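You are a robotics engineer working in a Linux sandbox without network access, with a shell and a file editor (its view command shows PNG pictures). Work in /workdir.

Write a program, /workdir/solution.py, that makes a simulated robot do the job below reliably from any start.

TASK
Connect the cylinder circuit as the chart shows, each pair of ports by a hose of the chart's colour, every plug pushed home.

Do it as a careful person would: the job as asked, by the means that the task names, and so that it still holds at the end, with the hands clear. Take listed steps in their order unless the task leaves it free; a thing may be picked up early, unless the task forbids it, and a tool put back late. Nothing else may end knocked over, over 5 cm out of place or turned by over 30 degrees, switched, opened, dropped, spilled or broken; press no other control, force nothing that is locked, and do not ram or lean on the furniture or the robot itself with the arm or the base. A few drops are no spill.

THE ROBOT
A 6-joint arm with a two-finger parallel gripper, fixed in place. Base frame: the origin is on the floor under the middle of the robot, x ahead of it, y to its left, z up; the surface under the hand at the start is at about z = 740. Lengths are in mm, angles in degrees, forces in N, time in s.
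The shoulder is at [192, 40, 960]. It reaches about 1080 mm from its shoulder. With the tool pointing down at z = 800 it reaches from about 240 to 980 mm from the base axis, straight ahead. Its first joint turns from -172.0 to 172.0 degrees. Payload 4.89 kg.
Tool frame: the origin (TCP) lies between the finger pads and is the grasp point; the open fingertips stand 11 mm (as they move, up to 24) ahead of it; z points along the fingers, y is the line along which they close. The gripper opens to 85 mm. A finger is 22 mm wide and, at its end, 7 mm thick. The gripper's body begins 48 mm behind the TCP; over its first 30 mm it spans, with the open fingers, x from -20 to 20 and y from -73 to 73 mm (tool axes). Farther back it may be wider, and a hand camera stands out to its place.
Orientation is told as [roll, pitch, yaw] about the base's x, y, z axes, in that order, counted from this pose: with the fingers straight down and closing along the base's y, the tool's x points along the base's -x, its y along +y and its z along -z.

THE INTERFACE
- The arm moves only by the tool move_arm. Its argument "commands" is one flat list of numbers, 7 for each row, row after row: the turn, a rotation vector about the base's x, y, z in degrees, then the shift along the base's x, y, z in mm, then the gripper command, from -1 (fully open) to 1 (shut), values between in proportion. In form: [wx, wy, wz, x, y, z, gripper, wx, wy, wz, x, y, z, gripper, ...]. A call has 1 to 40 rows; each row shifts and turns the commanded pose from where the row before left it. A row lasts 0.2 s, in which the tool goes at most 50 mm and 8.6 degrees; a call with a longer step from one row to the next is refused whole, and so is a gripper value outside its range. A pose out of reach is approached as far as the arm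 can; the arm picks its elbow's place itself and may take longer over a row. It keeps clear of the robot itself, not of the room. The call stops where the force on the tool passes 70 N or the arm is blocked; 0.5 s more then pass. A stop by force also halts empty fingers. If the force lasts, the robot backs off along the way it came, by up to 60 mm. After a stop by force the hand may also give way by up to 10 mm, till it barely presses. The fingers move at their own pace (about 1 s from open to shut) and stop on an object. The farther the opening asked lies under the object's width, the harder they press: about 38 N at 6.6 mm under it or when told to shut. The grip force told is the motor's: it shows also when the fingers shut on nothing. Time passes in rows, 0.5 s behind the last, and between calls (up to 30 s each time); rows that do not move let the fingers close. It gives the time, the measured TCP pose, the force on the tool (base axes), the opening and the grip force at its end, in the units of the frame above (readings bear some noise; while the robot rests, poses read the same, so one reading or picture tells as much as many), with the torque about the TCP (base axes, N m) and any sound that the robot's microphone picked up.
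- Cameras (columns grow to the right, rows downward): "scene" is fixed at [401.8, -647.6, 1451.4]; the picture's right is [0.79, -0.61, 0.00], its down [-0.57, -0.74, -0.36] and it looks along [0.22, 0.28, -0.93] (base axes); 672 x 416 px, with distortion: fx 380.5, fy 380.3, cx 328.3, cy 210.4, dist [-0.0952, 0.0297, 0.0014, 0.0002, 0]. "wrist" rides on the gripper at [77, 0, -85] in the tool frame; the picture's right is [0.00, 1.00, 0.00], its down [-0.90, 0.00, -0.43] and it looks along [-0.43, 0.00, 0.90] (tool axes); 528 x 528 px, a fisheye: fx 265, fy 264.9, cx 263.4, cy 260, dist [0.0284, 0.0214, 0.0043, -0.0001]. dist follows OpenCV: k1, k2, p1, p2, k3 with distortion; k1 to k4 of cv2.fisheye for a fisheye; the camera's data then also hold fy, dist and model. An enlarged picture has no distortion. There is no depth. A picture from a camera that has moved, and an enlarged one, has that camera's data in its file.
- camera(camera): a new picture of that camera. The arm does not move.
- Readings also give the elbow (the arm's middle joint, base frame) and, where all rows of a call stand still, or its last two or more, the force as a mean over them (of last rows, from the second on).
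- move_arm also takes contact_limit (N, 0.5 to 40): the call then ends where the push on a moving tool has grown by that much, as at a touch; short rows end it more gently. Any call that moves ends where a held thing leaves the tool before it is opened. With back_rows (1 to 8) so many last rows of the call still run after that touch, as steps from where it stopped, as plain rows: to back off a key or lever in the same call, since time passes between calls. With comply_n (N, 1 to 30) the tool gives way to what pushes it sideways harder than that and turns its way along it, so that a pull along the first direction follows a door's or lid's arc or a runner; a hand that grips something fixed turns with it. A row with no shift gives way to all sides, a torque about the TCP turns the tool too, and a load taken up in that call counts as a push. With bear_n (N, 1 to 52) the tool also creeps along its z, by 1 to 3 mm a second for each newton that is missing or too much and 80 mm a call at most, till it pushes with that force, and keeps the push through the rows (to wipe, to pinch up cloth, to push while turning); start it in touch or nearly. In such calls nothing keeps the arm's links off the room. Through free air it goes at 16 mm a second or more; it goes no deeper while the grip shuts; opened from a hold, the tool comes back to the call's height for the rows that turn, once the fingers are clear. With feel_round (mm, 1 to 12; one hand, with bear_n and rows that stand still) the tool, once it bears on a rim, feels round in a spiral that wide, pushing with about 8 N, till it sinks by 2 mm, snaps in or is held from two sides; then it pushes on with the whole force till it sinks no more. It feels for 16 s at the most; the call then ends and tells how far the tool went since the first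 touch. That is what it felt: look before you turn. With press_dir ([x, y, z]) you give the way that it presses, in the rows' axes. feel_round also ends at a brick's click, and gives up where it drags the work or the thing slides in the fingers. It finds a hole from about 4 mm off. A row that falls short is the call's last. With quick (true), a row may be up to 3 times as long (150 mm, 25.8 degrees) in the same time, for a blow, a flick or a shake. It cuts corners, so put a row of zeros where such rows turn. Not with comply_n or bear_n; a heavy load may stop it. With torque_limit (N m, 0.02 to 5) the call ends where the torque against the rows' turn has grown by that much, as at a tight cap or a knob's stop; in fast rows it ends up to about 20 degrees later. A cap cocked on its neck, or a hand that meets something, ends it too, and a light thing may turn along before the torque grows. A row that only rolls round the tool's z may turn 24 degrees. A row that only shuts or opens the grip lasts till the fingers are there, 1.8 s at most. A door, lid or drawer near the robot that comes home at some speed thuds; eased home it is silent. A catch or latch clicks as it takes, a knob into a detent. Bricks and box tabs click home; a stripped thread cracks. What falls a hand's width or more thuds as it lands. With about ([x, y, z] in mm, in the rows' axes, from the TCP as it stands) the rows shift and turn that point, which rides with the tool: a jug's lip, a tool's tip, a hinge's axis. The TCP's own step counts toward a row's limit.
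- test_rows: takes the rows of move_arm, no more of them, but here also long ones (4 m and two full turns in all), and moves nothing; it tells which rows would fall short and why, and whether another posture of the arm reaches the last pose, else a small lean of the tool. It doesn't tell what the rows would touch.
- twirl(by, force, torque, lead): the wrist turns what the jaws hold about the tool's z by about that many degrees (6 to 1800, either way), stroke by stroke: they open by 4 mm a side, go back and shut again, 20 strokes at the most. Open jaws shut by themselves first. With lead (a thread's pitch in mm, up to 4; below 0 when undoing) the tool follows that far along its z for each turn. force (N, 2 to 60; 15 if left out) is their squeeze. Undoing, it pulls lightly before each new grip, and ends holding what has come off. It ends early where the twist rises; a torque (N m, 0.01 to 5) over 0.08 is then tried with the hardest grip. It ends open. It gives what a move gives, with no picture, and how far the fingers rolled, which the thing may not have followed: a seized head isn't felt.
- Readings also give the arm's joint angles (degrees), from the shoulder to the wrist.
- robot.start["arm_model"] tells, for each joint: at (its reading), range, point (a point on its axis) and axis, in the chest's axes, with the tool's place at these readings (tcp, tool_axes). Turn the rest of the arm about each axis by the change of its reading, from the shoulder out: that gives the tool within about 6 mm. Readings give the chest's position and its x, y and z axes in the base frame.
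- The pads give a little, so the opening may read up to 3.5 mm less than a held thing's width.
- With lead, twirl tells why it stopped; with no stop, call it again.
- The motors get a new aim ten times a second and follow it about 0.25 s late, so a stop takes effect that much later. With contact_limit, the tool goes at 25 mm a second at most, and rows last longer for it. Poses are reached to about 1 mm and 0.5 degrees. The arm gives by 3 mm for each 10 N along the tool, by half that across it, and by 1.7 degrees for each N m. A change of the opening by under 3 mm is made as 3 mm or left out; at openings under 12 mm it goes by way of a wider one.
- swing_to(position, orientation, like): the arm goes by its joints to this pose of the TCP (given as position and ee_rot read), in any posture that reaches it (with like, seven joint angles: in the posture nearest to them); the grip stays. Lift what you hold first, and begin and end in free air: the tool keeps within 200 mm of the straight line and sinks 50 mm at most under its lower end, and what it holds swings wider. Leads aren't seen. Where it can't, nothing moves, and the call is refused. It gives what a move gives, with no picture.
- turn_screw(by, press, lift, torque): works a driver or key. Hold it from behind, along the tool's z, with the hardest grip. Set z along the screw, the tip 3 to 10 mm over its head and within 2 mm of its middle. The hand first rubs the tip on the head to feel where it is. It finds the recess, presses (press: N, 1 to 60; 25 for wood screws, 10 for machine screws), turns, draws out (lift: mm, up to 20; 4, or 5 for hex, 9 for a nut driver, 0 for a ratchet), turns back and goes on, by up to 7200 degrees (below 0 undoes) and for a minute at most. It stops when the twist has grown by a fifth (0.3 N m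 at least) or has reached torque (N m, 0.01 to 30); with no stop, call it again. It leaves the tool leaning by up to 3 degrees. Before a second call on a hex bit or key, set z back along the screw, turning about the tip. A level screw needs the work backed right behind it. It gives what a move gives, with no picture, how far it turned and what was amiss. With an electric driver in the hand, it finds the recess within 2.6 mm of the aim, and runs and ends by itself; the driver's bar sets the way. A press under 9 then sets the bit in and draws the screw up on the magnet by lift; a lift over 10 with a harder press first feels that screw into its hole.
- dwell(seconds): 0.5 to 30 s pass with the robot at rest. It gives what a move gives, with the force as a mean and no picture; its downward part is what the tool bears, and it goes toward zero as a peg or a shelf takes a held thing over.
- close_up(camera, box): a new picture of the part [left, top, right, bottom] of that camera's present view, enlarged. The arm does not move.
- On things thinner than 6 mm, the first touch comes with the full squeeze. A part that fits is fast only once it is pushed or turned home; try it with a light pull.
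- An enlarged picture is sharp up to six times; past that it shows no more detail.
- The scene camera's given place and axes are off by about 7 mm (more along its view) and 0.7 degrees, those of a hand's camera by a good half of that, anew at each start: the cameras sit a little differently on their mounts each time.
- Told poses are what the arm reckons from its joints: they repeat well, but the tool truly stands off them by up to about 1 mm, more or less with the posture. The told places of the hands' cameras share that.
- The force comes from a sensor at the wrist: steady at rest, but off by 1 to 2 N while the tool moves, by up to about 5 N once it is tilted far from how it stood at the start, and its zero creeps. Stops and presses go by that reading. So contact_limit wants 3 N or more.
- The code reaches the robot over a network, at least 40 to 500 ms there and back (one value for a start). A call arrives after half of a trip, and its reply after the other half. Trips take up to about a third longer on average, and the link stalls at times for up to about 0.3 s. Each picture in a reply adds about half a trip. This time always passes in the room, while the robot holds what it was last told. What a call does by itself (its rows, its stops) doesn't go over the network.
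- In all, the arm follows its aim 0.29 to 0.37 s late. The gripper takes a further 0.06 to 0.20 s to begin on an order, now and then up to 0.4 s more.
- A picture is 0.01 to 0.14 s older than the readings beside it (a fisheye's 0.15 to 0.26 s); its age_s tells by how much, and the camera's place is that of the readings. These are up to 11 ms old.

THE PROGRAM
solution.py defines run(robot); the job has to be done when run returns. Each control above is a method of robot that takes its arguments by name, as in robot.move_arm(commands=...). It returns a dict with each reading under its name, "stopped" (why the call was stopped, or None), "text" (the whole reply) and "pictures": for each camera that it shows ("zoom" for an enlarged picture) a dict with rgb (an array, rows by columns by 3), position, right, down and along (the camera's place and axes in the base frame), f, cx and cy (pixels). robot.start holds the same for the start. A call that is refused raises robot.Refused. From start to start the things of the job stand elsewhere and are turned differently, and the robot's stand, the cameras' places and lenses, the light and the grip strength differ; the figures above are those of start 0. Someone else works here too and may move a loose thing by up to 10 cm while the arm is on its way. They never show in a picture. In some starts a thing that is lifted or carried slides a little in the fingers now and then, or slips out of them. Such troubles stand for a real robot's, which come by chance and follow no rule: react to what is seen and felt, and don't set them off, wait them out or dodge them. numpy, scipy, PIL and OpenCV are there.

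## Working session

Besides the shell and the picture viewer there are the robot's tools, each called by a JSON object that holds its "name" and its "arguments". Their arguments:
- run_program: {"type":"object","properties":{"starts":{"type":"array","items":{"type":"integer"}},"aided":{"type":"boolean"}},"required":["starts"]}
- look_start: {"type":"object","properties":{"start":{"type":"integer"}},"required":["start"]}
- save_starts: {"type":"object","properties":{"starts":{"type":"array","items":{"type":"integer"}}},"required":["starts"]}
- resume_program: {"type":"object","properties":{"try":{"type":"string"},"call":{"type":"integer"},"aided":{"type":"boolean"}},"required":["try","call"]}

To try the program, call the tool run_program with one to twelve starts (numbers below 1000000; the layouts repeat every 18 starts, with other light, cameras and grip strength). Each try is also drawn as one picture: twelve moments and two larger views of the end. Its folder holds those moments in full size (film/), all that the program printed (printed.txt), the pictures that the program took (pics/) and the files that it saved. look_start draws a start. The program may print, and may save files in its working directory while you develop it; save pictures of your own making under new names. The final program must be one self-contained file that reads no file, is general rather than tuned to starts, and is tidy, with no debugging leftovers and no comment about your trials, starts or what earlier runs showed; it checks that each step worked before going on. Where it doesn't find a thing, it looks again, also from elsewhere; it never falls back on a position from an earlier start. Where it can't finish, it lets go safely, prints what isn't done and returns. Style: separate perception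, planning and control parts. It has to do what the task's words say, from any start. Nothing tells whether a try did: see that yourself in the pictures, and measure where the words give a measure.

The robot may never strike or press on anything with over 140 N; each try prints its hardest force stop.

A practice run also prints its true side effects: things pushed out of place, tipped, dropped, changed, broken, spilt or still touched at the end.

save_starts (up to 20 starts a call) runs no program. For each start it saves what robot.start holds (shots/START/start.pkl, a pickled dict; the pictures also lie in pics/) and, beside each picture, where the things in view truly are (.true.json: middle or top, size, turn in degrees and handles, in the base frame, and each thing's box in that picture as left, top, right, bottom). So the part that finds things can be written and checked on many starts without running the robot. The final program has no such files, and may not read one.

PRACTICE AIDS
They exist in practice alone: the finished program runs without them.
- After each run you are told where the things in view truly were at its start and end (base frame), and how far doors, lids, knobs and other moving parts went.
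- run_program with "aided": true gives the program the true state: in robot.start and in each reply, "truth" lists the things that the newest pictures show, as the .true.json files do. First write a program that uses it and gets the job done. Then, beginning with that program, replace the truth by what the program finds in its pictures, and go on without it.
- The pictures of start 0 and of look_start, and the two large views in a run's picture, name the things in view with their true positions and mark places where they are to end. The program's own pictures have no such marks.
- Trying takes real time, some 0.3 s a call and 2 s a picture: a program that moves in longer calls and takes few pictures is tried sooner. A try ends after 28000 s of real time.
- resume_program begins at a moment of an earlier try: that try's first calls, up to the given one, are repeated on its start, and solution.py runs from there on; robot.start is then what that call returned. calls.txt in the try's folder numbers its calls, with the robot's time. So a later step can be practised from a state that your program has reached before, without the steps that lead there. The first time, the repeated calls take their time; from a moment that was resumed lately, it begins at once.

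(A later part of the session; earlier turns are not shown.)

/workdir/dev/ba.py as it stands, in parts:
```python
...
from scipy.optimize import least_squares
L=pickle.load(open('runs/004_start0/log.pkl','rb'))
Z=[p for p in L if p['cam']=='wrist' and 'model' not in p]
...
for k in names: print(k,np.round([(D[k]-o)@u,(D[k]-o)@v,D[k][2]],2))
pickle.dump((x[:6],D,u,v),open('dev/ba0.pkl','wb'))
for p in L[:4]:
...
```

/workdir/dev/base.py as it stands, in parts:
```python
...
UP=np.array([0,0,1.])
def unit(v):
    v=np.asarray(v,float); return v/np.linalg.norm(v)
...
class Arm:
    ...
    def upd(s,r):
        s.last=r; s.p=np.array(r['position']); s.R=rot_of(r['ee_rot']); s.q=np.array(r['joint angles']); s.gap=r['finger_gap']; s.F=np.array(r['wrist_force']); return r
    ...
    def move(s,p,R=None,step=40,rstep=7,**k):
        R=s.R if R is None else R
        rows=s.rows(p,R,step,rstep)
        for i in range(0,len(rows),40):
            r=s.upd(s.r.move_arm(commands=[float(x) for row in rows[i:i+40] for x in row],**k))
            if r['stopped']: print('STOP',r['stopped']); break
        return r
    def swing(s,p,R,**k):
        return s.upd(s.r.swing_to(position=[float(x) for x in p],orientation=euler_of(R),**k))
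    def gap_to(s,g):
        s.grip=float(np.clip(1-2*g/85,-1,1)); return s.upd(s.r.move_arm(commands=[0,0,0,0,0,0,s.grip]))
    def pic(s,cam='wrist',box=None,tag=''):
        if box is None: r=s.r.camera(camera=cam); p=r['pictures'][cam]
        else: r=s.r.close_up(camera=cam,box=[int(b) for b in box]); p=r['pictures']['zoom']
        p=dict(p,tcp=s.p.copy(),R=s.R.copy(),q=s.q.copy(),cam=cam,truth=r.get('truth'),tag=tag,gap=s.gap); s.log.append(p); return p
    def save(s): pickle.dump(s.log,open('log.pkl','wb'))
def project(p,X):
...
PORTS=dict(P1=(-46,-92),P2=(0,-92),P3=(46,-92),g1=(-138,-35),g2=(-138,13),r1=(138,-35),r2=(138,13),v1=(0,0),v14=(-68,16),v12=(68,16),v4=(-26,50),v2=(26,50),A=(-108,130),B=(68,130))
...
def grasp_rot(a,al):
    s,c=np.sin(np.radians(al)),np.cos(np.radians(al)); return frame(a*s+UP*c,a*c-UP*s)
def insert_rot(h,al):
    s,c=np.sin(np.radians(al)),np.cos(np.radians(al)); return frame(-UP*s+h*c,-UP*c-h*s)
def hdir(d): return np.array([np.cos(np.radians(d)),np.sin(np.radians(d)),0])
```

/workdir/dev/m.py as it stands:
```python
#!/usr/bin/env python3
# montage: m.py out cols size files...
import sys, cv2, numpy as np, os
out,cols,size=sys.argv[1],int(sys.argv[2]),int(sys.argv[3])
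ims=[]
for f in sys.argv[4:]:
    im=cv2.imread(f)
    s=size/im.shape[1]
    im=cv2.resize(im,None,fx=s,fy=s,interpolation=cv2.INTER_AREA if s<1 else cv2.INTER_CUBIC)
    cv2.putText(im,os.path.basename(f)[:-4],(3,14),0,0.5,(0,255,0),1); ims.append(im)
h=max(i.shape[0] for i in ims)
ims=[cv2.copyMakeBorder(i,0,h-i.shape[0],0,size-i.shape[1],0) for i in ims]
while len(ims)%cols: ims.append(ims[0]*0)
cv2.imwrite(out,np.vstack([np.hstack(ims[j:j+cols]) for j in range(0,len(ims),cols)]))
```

{"name": "run_program", "arguments": {"starts": [0], "aided": true}}

```text
start 0: the program ran to its end; ended at 38 s after 37 calls; force stops 0; side effects: none; picture: runs/005_start0/film.png
truly, at the start (base frame, mm): blue hose middle [753.0, 5.0, 743.0]; blue hose plug middle [657.0, -19.0, 747.0], turned -60.0 degrees; blue hose plug middle [676.0, -58.0, 747.0], turned 116.0 degrees; yellow hose middle [761.0, -62.0, 743.0]; yellow hose plug middle [677.0, -115.0, 747.0], turned -44.0 degrees; yellow hose plug middle [708.0, -146.0, 747.0], turned 134.0 degrees; blue hose middle [879.0, -106.0, 743.0]; blue hose plug middle [786.0, -140.0, 747.0], turned -53.0 degrees; blue hose plug middle [810.0, -177.0, 747.0], turned 122.0 degrees; black hose middle [946.0, -250.0, 743.0]; black hose plug middle [847.0, -264.0, 747.0], turned -67.0 degrees; black hose plug middle [863.0, -305.0, 747.0], turned 110.0 degrees; blue hose middle [210.0, -504.0, 743.0]; blue hose plug middle [265.0, -422.0, 747.0], turned 127.0 degrees; blue hose plug middle [295.0, -454.0, 747.0], turned 133.0 degrees; yellow hose middle [274.0, -587.0, 746.0]
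truly, at the end (base frame, mm): blue hose middle [753.0, 5.0, 743.0]; blue hose plug middle [657.0, -19.0, 747.0], turned -60.0 degrees; blue hose plug middle [676.0, -58.0, 747.0], turned 116.0 degrees; yellow hose middle [761.0, -62.0, 743.0]; yellow hose plug middle [677.0, -115.0, 747.0], turned -44.0 degrees; yellow hose plug middle [708.0, -146.0, 747.0], turned 134.0 degrees; blue hose middle [879.0, -106.0, 743.0]; blue hose plug middle [786.0, -140.0, 747.0], turned -53.0 degrees; blue hose plug middle [810.0, -177.0, 747.0], turned 122.0 degrees; black hose middle [946.0, -250.0, 743.0]; black hose plug middle [847.0, -264.0, 747.0], turned -67.0 degrees; black hose plug middle [863.0, -305.0, 747.0], turned 110.0 degrees; blue hose middle [424.0, -468.0, 825.0]; blue hose plug middle [417.0, -400.0, 799.0], turned -135.0 degrees; blue hose plug middle [340.0, -452.0, 750.0], turned -113.0 degrees; yellow hose middle [274.0, -587.0, 746.0]
1.3, 0.2, -1.5] 14.0 38.1 None {}
over [430.1, -388.2, 833.6] [0.1, -40.1, -134.7] [-1.5, 0.3, -1.3] 14.0 37.5 None {}
[{'name': 'blue hose plug', 'centre': [417.0, -401.0, 817.0], 'size': [14.0, 14.0, 47.0], 'yaw': -135.0, 'tilt': 0, 'foot_top_z': [793.0, 840.0]}, {'name': 'blue hose plug', 'centre': [340.0, -451.0, 750.0], 'size': [14.0, 14.0, 47.0], 'yaw': -113.0, 'tilt': 72, 'foot_top_z': [734.0, 766.0]}] [ 417.38716189 -400.4446362   789.4       ]
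push [429.7, -388.3, 830.7] [0.1, -40.0, -134.7] [-1.1, 0.4, -1.4] 14.0 38.3 None {}
push [429.8, -388.1, 827.8] [0.0, -39.5, -135.1] [-1.0, 0.6, -2.0] 14.0 38.0 None {}
push [429.5, -388.1, 826.0] [-0.3, -40.4, -134.4] [-1.2, 0.8, -0.9] 14.0 38.1 None {}
push [429.5, -387.9, 824.3] [0.1, -40.0, -135.2] [-1.9, 1.3, 1.8] 14.0 37.5 None {}
push [429.6, -387.9, 823.1] [0.1, -40.3, -134.8] [-1.7, 1.7, 5.3] 14.0 37.3 None {}
push [429.6, -388.0, 820.3] [-0.2, -40.0, -134.7] [-1.8, 0.6, 4.7] 14.0 38.3 None {}
push [429.8, -387.9, 819.8] [-0.2, -40.2, -134.7] [-2.3, 1.9, 9.4] 14.0 37.1 None {}
push [429.8, -388.3, 818.8] [0.1, -40.3, -135.1] [-5.4, 3.9, 14.1] 14.0 37.4 None {}
push [429.7, -388.1, 814.5] [-0.1, -39.9, -134.6] [-3.7, 1.2, 7.7] 14.0 37.5 None {'heard': 'snap'}
[{'name': 'blue hose plug', 'centre': [417.0, -400.0, 799.0], 'size': [14.0, 14.0, 47.0], 'yaw': -135.0, 'tilt': 1, 'foot_top_z': [775.0, 822.0]}, {'name': 'blue hose plug', 'centre': [340.0, -452.0, 750.0], 'size': [14.0, 14.0, 47.0], 'yaw': -113.0, 'tilt': 72, 'foot_top_z': [734.0, 766.0]}] [ 417.38716189 -400.4446362   789.4       ]
open [429.7, -388.1, 814.4] [-0.1, -40.0, -134.6] [-1.2, 0.1, -2.1] 30.4 0.0 None {'mean force': [-1.16, 0.01, -1.75]}
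[{'name': 'black hose plug', 'centre': [863.0, -305.0, 747.0], 'size': [14.0, 14.0, 47.0], 'yaw': 110.0, 'tilt': 90, 'foot_top_z': [740.0, 754.0]}, {'name': 'blue hose', 'centre': [424.0, -468.0, 825.0], 'corners': [[417.0, -400.0, 820.0], [359.0, -457.0, 757.0], [460.0, -511.0, 840.0], [460.0, -511.0, 840.0]], 'top_z': 868.0}, {'name': 'blue hose plug', 'centre': [417.0, -400.0, 799.0], 'size': [14.0, 14.0, 47.0], 'yaw': -135.0, 'tilt': 0, 'foot_top_z': [775.0, 822.0]}, {'name': 'blue hose plug', 'centre': [340.0, -452.0, 750.0], 'size': [14.0, 14.0, 47.0], 'yaw': -113.0, 'tilt': 72, 'foot_top_z': [734.0, 766.0]}, {'name': 'yellow hose', 'centre': [274.0, -587.0, 746.0], 'corners': [[330.0, -535.0, 747.0], [306.0, -523.0, 746.0], [224.0, -623.0, 746.0], [249.0, -644.0, 742.0]], 'top_z': 751.0}]
```

```bash
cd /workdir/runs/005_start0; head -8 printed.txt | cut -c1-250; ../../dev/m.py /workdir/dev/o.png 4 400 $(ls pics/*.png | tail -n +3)
```

```text
down [253.2, -430.6, 770.7] [-0.1, 50.3, -142.9] [1.8, 1.4, 1.5] 30.4 0.0 None {}
STOP stopped in row 5: the force on the tool changed by as much as was asked; the commanded pose now lies on the row's line, as far along as the tool got
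down [253.1, -432.2, 763.4] [0.0, 50.3, -143.0] [1.6, 2.4, 2.5] 30.4 0.0 stopped in row 5: the force on the tool changed by as much as was asked; the commanded pose now lies on the row's line, as far along as the tool got {'stopped in row 5': "the fo
shut [253.3, -432.0, 764.8] [0.2, 49.8, -142.8] [2.3, 2.8, 2.2] 14.0 37.8 None {'mean force': [2.12, 2.6, 1.68]}
tip in tool [11.49030381 -0.95317932 41.17119254]
(array([-44.06477055,  29.1552994 ,   0.        , 114.64394991,
       143.15719152, 129.9957123 ,  90.99889429]), np.float64(1014.8281222036421))
over [430.7, -389.1, 868.1] [0.3, -40.2, -135.3] [-1.3, 0.2, -1.5] 14.0 38.1 None {}
```

View /workdir/dev/o.png

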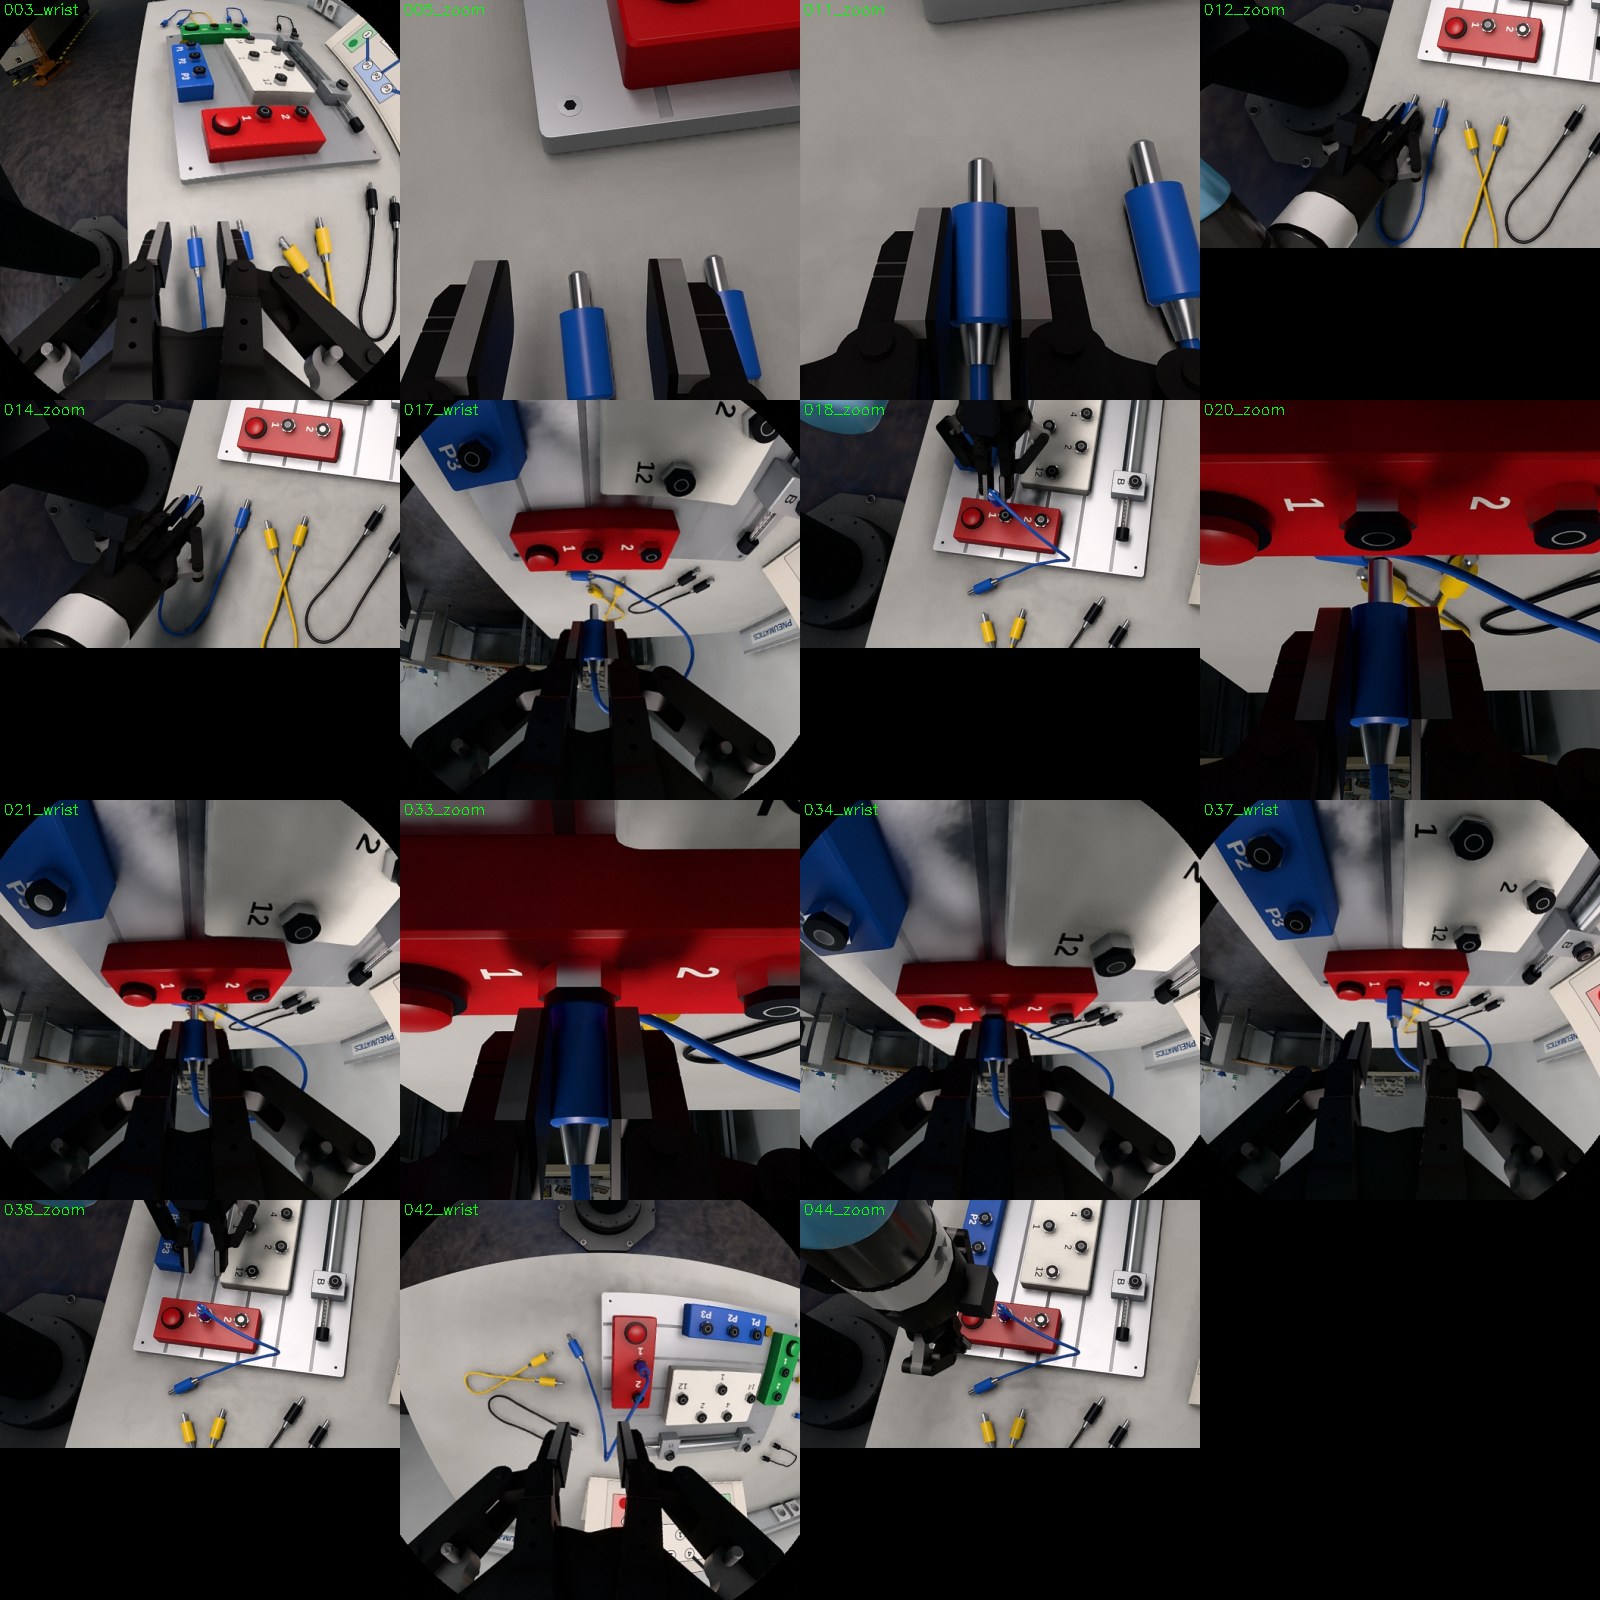

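```bash
cd /workdir
cat > dev/exp.py <<'E'
O=np.array([539.5,-327.25,789.4]); U=hdir(-134.83); V=np.cross(UP,U)
def port(k): return O+U*PORTS[k][0]+V*PORTS[k][1]
def show(tag,r): print(tag,r['position'],r['ee_rot'],r['wrist_force'],r['finger_gap'],r['finger_force'],(r['stopped'] or '')[:40],r.get('heard'))
class X(Arm):
    def scene(a,c=None,half=150):
        c=O if c is None else c
        u=project(a.r.start['pictures']['scene'],c)[0]
        return a.pic('scene',[max(0,u[0]-half),max(0,u[1]-half*1.1),u[0]+half,min(416,u[1]+half*1.1)])
    def truth(a,i):
        t=a.log[-1]['truth'][3*i:3*i+3]; print([(x['centre'],x.get('yaw'),x.get('tilt'),x.get('top_z'),x.get('corners')) for x in t]); return t
    def plug(a,i,j,toward):
        t=a.log[-1]['truth'][3*i+1+j]; ax=hdir(t['yaw']+90); ax*=np.sign(ax@toward)
        e=np.radians(90-t['tilt']); return np.array(t['centre'],float),ax*np.cos(e)-UP*np.sin(e)
    def pick(a,c,ax,al):
        body=c-1.5*ax; h=unit(ax*[1,1,0]); el=np.degrees(np.arcsin(-ax[2]))
        R=grasp_rot(h,al+el); low=body-2*ax-6*np.cross(ax,np.cross(UP,h)); low[2]=max(low[2],741)
        P=low-R@[-11,0,24]
        a.gap_to(30); a.swing(P+[0,0,70],R)
        show('down',a.move(P+[0,0,6],R)); show('down',a.move(P,R,step=2,contact_limit=5))
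        show('shut',a.gap_to(0)); a.pic(box=[180,200,350,370])
        a.tip=a.R.T@(body+25*ax-a.p); a.tip[1]=0; a.al=al
    def insert(a,k,h):
        R2=insert_rot(h,a.al); T=port(k)
        show('over',a.move(T+[0,0,45]-R2@a.tip,R2)); a.scene()
        show('over',a.move(T+[0,0,4]-R2@a.tip,R2)); a.pic()
        r=a.upd(a.r.move_arm(commands=[0,0,0,0,0,0,1]*3,bear_n=24,feel_round=3,press_dir=[0,0,-1])); show('feel',r); print(r['text'][:400])
    def leave(a):
        show('open',a.gap_to(30)); a.move(a.p-50*a.R[:,2]); a.move(a.p+[0,0,140])
E
cat dev/base.py dev/exp.py > solution.py; cat >> solution.py <<'E'
def run(robot):
    a=X(robot); a.scene()
    c,ax=a.plug(0,1,U); a.pick(c,ax,40)
    R=insert_rot(U,40)
    a.move(a.p+[0,0,80]); a.move(a.p+[0,0,150],R); a.scene(a.p); a.truth(0)
    a.move(a.p+[0,0,120],R); a.scene(a.p); a.truth(0)
    a.upd(robot.dwell(seconds=2)); a.scene(a.p); a.truth(0)
    a.move(port('P2')-U*220+[0,0,200],R); a.scene(); a.truth(0)
    a.move(port('P2')-U*120+[0,0,90],R); a.scene(); a.truth(0)
    a.insert('P2',U); a.scene(); a.truth(0)
    for k in range(8):
        show('pull',a.move(a.p+[0,0,2]))
        if a.F[2]<-25: break
    a.scene(); a.truth(0)
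    a.save()
E
```

```text
(no output)
```

{"name": "run_program", "arguments": {"starts": [0], "aided": true}}

```text
start 0: the program ran to its end; ended at 43 s after 33 calls; force stops 0; side effects: hose blue b is still touched; picture: runs/006_start0/film.png
truly, at the start (base frame, mm): blue hose middle [753.0, 5.0, 743.0]; blue hose plug middle [657.0, -19.0, 747.0], turned -60.0 degrees; blue hose plug middle [676.0, -58.0, 747.0], turned 116.0 degrees; yellow hose middle [761.0, -62.0, 743.0]; yellow hose plug middle [677.0, -115.0, 747.0], turned -44.0 degrees; yellow hose plug middle [708.0, -146.0, 747.0], turned 134.0 degrees; blue hose middle [879.0, -106.0, 743.0]; blue hose plug middle [786.0, -140.0, 747.0], turned -53.0 degrees; blue hose plug middle [810.0, -177.0, 747.0], turned 122.0 degrees; black hose middle [946.0, -250.0, 743.0]; black hose plug middle [847.0, -264.0, 747.0], turned -67.0 degrees; black hose plug middle [863.0, -305.0, 747.0], turned 110.0 degrees; blue hose middle [210.0, -504.0, 743.0]; blue hose plug middle [265.0, -422.0, 747.0], turned 127.0 degrees; blue hose plug middle [295.0, -454.0, 747.0], turned 133.0 degrees; yellow hose middle [274.0, -587.0, 746.0]
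truly, at the end (base frame, mm): blue hose middle [458.0, -181.0, 760.0]; blue hose plug middle [475.0, -262.0, 814.0], turned -135.0 degrees; yellow hose middle [761.0, -62.0, 743.0]; yellow hose plug middle [677.0, -115.0, 747.0], turned -44.0 degrees; yellow hose plug middle [708.0, -146.0, 747.0], turned 134.0 degrees; blue hose middle [879.0, -106.0, 743.0]; blue hose plug middle [786.0, -140.0, 747.0], turned -53.0 degrees; blue hose plug middle [810.0, -177.0, 747.0], turned 122.0 degrees; black hose middle [946.0, -250.0, 743.0]; black hose plug middle [847.0, -264.0, 747.0], turned -67.0 degrees; black hose plug middle [863.0, -305.0, 747.0], turned 110.0 degrees; blue hose middle [210.0, -504.0, 743.0]; blue hose plug middle [265.0, -422.0, 747.0], turned 127.0 degrees; blue hose plug middle [295.0, -454.0, 747.0], turned 133.0 degrees; yellow hose middle [274.0, -587.0, 746.0]; yellow hose plug middle [313.0, -502.0, 748.0], turned -37.0 degrees
.0, -19.0, 1021.0], None, None, 1141.0, [[739.0, -11.0, 1033.0], [676.0, -29.0, 879.0], [676.0, -29.0, 879.0], [739.0, -11.0, 1033.0]]), ([671.0, -32.0, 858.0], 98.0, 16, None, None), ([702.0, -39.0, 1100.0], -135.0, 0, None, None)]
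[([687.0, -54.0, 913.0], None, None, 1016.0, [[725.0, -53.0, 908.0], [667.0, -18.0, 781.0], [642.0, -93.0, 996.0], [642.0, -93.0, 996.0]]), ([659.0, -12.0, 762.0], 80.0, 27, None, None), ([642.0, -93.0, 974.0], -135.0, 1, None, None)]
[([631.0, -92.0, 827.0], None, None, 907.0, [[657.0, 24.0, 757.0], [657.0, 24.0, 757.0], [571.0, -165.0, 886.0], [571.0, -165.0, 886.0]]), ([661.0, 44.0, 750.0], 10.0, 72, None, None), ([571.0, -165.0, 864.0], -135.0, 0, None, None)]
over [461.9, -274.8, 873.4] [0.2, -40.1, 45.1] [2.8, 3.1, 1.8] 14.0 37.1  None
over [461.9, -274.7, 831.9] [-0.4, -39.8, 45.2] [2.2, 1.4, 1.1] 14.0 37.0  None
feel [461.1, -276.9, 808.9] [0.4, -48.8, 45.9] [1.6, 2.5, 3.9] 14.0 37.8 stopped in row 3: it sank and bears agai snap
t: 34.2
position: [461.1, -276.9, 808.9]
ee_rot: [0.4, -48.8, 45.9]
wrist_force: [1.6, 2.5, 3.9]
mean force: [1.28, 2.35, 12.01]
wrist_torque: [-0.39, 0.38, 0.01]
finger_gap: 14.0
finger_force: 37.8
joint angles: [-71.8, 24.5, 0.0, 123.1, 119.3, 48.5, -128.8]
elbow: [122.0, -165.0, 1347.0]
joints allow a turn about the tool's z of: [300.0, -40.0]
the tool went since the first touch: [-0.7, -1.8, -
[([460.0, -180.0, 755.0], None, None, 841.0, [[457.0, -140.0, 758.0], [430.0, -155.0, 629.0], [475.0, -262.0, 825.0], [475.0, -262.0, 820.0]]), ([430.0, -156.0, 602.0], -177.0, 1, None, None), ([474.0, -262.0, 798.0], -135.0, 0, None, None)]
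pull [461.3, -276.7, 809.1] [0.4, -48.4, 45.8] [2.1, 1.2, -5.1] 14.0 37.6  None
pull [461.5, -276.4, 811.2] [0.5, -48.3, 45.8] [0.3, 0.9, -7.3] 14.0 37.3  None
pull [461.5, -276.2, 815.5] [0.4, -48.5, 45.8] [0.1, 2.2, -0.1] 14.0 37.7  None
pull [461.5, -276.3, 816.0] [0.5, -48.6, 45.8] [1.4, 2.2, -1.6] 14.0 37.9  None
pull [461.2, -276.5, 819.3] [0.5, -48.8, 45.8] [1.5, 2.1, 3.0] 14.0 38.4  pop
pull [461.1, -276.5, 820.6] [0.4, -48.7, 45.8] [1.9, 2.5, 2.0] 14.0 38.3  None
pull [461.2, -276.5, 822.5] [0.5, -48.7, 45.8] [2.1, 2.8, 1.5] 14.0 38.1  None
pull [461.3, -276.5, 824.4] [0.5, -48.7, 45.8] [2.5, 2.5, 1.4] 14.0 37.6  None
[([458.0, -181.0, 760.0], None, None, 855.0, [[454.0, -143.0, 755.0], [430.0, -155.0, 629.0], [475.0, -262.0, 835.0], [475.0, -262.0, 835.0]]), ([430.0, -156.0, 602.0], -177.0, 1, None, None), ([475.0, -262.0, 814.0], -135.0, 0, None, None)]
```

```bash
cd /workdir/runs/006_start0; cat printed.txt | cut -c1-330; ../../dev/m.py /workdir/dev/o.png 4 400 $(ls pics/*.png | tail -n +4)
```

```text
down [690.0, -50.5, 770.6] [0.0, 50.1, 26.3] [-1.0, 0.0, -0.8] 30.4 0.1  None
down [689.6, -51.3, 764.9] [0.0, 50.1, 26.3] [-1.1, 1.8, -0.8] 30.4 0.0  None
shut [689.7, -51.4, 764.9] [0.0, 50.1, 25.8] [-0.7, 1.8, -1.1] 14.0 37.8  None
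[([699.0, -2.0, 914.0], None, None, 1022.0, [[727.0, 18.0, 929.0], [714.0, 16.0, 890.0], [647.0, -18.0, 782.0], [702.0, -39.0, 1002.0]]), ([640.0, -24.0, 762.0], 123.0, 25, None, None), ([702.0, -39.0, 980.0], -135.0, 1, None, None)]
[([756.0, -6.0, 1032.0], None, None, 1142.0, [[780.0, 13.0, 886.0], [702.0, -39.0, 1122.0], [702.0, -39.0, 1122.0], [782.0, -4.0, 1023.0]]), ([784.0, 14.0, 865.0], 75.0, 9, None, None), ([702.0, -39.0, 1100.0], -135.0, 0, None, None)]
[([712.0, -19.0, 1021.0], None, None, 1141.0, [[739.0, -11.0, 1033.0], [676.0, -29.0, 879.0], [676.0, -29.0, 879.0], [739.0, -11.0, 1033.0]]), ([671.0, -32.0, 858.0], 98.0, 16, None, None), ([702.0, -39.0, 1100.0], -135.0, 0, None, None)]
[([687.0, -54.0, 913.0], None, None, 1016.0, [[725.0, -53.0, 908.0], [667.0, -18.0, 781.0], [642.0, -93.0, 996.0], [642.0, -93.0, 996.0]]), ([659.0, -12.0, 762.0], 80.0, 27, None, None), ([642.0, -93.0, 974.0], -135.0, 1, None, None)]
[([631.0, -92.0, 827.0], None, None, 907.0, [[657.0, 24.0, 757.0], [657.0, 24.0, 757.0], [571.0, -165.0, 886.0], [571.0, -165.0, 886.0]]), ([661.0, 44.0, 750.0], 10.0, 72, None, None), ([571.0, -165.0, 864.0], -135.0, 0, None, None)]
over [461.9, -274.8, 873.4] [0.2, -40.1, 45.1] [2.8, 3.1, 1.8] 14.0 37.1  None
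over [461.9, -274.7, 831.9] [-0.4, -39.8, 45.2] [2.2, 1.4, 1.1] 14.0 37.0  None
feel [461.1, -276.9, 808.9] [0.4, -48.8, 45.9] [1.6, 2.5, 3.9] 14.0 37.8 stopped in row 3: it sank and bears agai snap
t: 34.2
position: [461.1, -276.9, 808.9]
ee_rot: [0.4, -48.8, 45.9]
wrist_force: [1.6, 2.5, 3.9]
mean force: [1.28, 2.35, 12.01]
wrist_torque: [-0.39, 0.38, 0.01]
finger_gap: 14.0
finger_force: 37.8
joint angles: [-71.8, 24.5, 0.0, 123.1, 119.3, 48.5, -128.8]
elbow: [122.0, -165.0, 1347.0]
joints allow a turn about the tool's z of: [300.0, -40.0]
the tool went since the first touch: [-0.7, -1.8, -
[([460.0, -180.0, 755.0], None, None, 841.0, [[457.0, -140.0, 758.0], [430.0, -155.0, 629.0], [475.0, -262.0, 825.0], [475.0, -262.0, 820.0]]), ([430.0, -156.0, 602.0], -177.0, 1, None, None), ([474.0, -262.0, 798.0], -135.0, 0, None, None)]
pull [461.3, -276.7, 809.1] [0.4, -48.4, 45.8] [2.1, 1.2, -5.1] 14.0 37.6  None
pull [461.5, -276.4, 811.2] [0.5, -48.3, 45.8] [0.3, 0.9, -7.3] 14.0 37.3  None
pull [461.5, -276.2, 815.5] [0.4, -48.5, 45.8] [0.1, 2.2, -0.1] 14.0 37.7  None
pull [461.5, -276.3, 816.0] [0.5, -48.6, 45.8] [1.4, 2.2, -1.6] 14.0 37.9  None
pull [461.2, -276.5, 819.3] [0.5, -48.8, 45.8] [1.5, 2.1, 3.0] 14.0 38.4  pop
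pull [461.1, -276.5, 820.6] [0.4, -48.7, 45.8] [1.9, 2.5, 2.0] 14.0 38.3  None
pull [461.2, -276.5, 822.5] [0.5, -48.7, 45.8] [2.1, 2.8, 1.5] 14.0 38.1  None
pull [461.3, -276.5, 824.4] [0.5, -48.7, 45.8] [2.5, 2.5, 1.4] 14.0 37.6  None
[([458.0, -181.0, 760.0], None, None, 855.0, [[454.0, -143.0, 755.0], [430.0, -155.0, 629.0], [475.0, -262.0, 835.0], [475.0, -262.0, 835.0]]), ([430.0, -156.0, 602.0], -177.0, 1, None, None), ([475.0, -262.0, 814.0], -135.0, 0, None, None)]
```

View /workdir/dev/o.png

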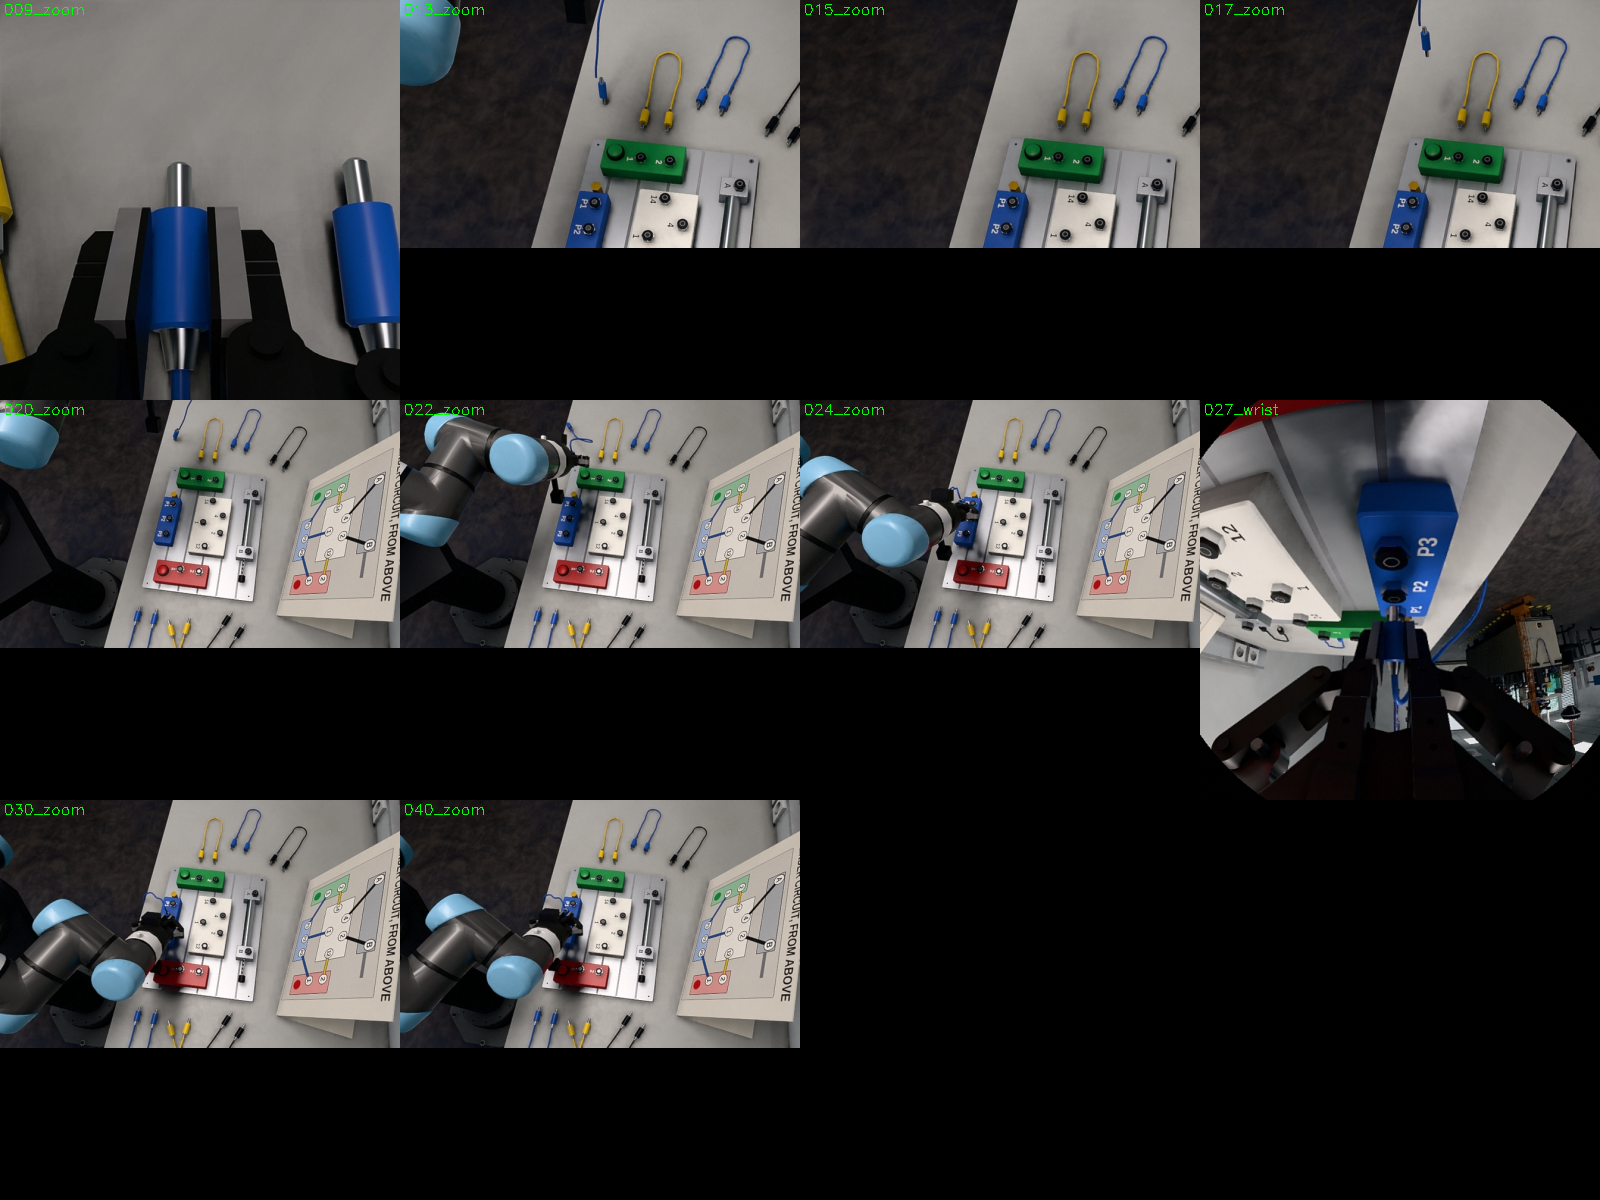

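```bash
cd /workdir
python3 - <<'E'
import json,numpy as np
for i in range(18):
    t=json.load(open(f'/workdir/shots/{i}/pics/000_scene.true.json'))['things']
    print(i,[x['centre'][2] for x in t if 'plug' in x['name']])
E
cat > dev/rect.py <<'E'
import sys; sys.path.insert(0,'dev')
from base import *
def rect(p,z,x0,x1,y0,y1,s):
    gx,gy=np.meshgrid(np.arange(x0,x1,s),np.arange(y1,y0,-s))
    uv=project(p,np.c_[gx.ravel(),gy.ravel(),np.full(gx.size,z)]).astype(np.float32).reshape(*gx.shape,2)
    return cv2.remap(p['rgb'],uv[...,0],uv[...,1],cv2.INTER_LINEAR)
L=pickle.load(open('runs/004_start0/log.pkl','rb')); x,D,u,v=pickle.load(open('dev/ba0.pkl','rb'))
def corr(p,x):
    q=dict(p); M=np.array([p['right'],p['down'],p['along']]).T
    q['position']=p['position']+M@x[:3]; M2=M@Rot.from_rotvec(x[3:6],degrees=True).as_matrix()
    q['right'],q['down'],q['along']=M2.T; return q
Z=[corr(p,x-[0,0,1.9,0,0,0]) for p in L if p['cam']=='wrist' and 'model' not in p]
O=np.array([539.5,-327.25,789.4]); U=hdir(-134.83); V=np.cross(UP,U)
def tri(*obs):
    A=np.zeros((3,3)); b=np.zeros(3)
    for i,px,py in obs:
        p=Z[i]; px%=528; py%=528; d=unit(p['along']+p['right']*(px-p['cx'])/p['f']+p['down']*(py-p['cy'])/p['f']); M=np.eye(3)-np.outer(d,d); A+=M; b+=M@p['position']
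    X=np.linalg.solve(A,b)-O; return np.round([X@U,X@V,X[2]],1)
print('red top corner +u,-v',tri((1,883,93),(0,70,236)), tri((1,883,93),(3,20,768)))
print('red top -u+v',tri((4,680,735),(0,155,381),(3,150,895)))
print('white',tri((0,187,318),(3,174,850),(4,790,782)))
print('blue',tri((0,187,203),(3,162,731),(4,923,801)))
print('screw',tri((0,74,212),(1,901,100),(4,1007,552)))
print('brass',tri((0,361,232),(2,1229,212),(5,1195,760)))
print('button',tri((0,101,261),(1,854,136),(4,896,686)))
ims=[]
for z in (-12,-37):
  p=Z[0]; gu,gv=np.meshgrid(np.arange(-200,200,.5),np.arange(190,-150,-.5))
  uv=project(p,O+gu.reshape(-1,1)*U+gv.reshape(-1,1)*V+UP*z).astype(np.float32).reshape(*gu.shape,2)
  im=cv2.remap(p['rgb'],uv[...,0],uv[...,1],cv2.INTER_CUBIC)[:,:,::-1].copy()
  for k in range(0,800,40): im[::4,k]=(0,255,255); cv2.putText(im,str(k//2-200),(k,10),0,.35,(0,255,0))
  for k in range(20,680,40): im[k,::4]=(0,255,255); cv2.putText(im,str(190-k//2),(0,k),0,.35,(0,255,0))
  ims.append(im)
cv2.imwrite('dev/o.png',np.hstack(ims))
E
python3 dev/rect.py
```

```text
0 [747.0, 747.0, 747.0, 747.0, 747.0, 747.0, 747.0, 747.0, 747.0, 747.0]
1 [747.0, 747.0, 747.0, 747.0, 747.0, 747.0, 747.0, 747.0, 747.0, 747.0]
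2 [747.0, 747.0, 747.0, 747.0, 747.0, 747.0, 747.0, 747.0, 747.0, 747.0]
3 [747.0, 747.0, 747.0, 747.0, 747.0, 747.0, 747.0, 747.0, 747.0, 747.0]
4 [747.0, 747.0, 747.0, 747.0, 747.0, 747.0, 747.0, 747.0, 747.0, 747.0]
5 [747.0, 747.0, 747.0, 747.0, 747.0, 747.0, 747.0, 747.0, 747.0, 747.0]
6 [747.0, 747.0, 747.0, 747.0, 747.0, 747.0, 747.0, 747.0, 747.0, 747.0]
7 [747.0, 747.0, 747.0, 747.0, 747.0, 747.0, 747.0, 747.0, 747.0, 747.0]
8 [747.0, 747.0, 747.0, 747.0, 747.0, 747.0, 747.0, 747.0, 747.0, 747.0]
9 [747.0, 747.0, 747.0, 747.0, 747.0, 747.0, 747.0, 747.0, 747.0, 747.0]
10 [747.0, 747.0, 747.0, 747.0, 747.0, 747.0, 747.0, 747.0, 747.0, 747.0]
11 [747.0, 747.0, 747.0, 747.0, 747.0, 747.0, 747.0, 747.0, 747.0, 747.0]
12 [747.0, 747.0, 747.0, 747.0, 747.0, 747.0, 747.0, 747.0, 747.0, 747.0]
13 [747.0, 747.0, 747.0, 747.0, 747.0, 747.0, 747.0, 747.0, 747.0, 747.0]
14 [747.0, 747.0, 747.0, 747.0, 747.0, 747.0, 747.0, 747.0, 747.0, 747.0]
15 [747.0, 747.0, 747.0, 747.0, 747.0, 747.0, 747.0, 747.0, 747.0, 747.0]
16 [747.0, 747.0, 747.0, 747.0, 747.0, 747.0, 747.0, 747.0, 747.0, 747.0]
17 [747.0, 747.0, 747.0, 747.0, 747.0, 747.0, 747.0, 747.0, 747.0, 747.0]
red top corner +u,-v [ 175.  -100.   -12.9] [ 175.1 -100.2  -15.1]
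red top -u+v [121.3  32.9  -8.2]
white [ 82.6 -28.  -12.9]
blue [  68.3 -123.8  -12.4]
screw [ 178.8 -120.6  -36.8]
brass [ -82.3 -100.2  -15. ]
button [147.6 -79.2  -4.1]
```

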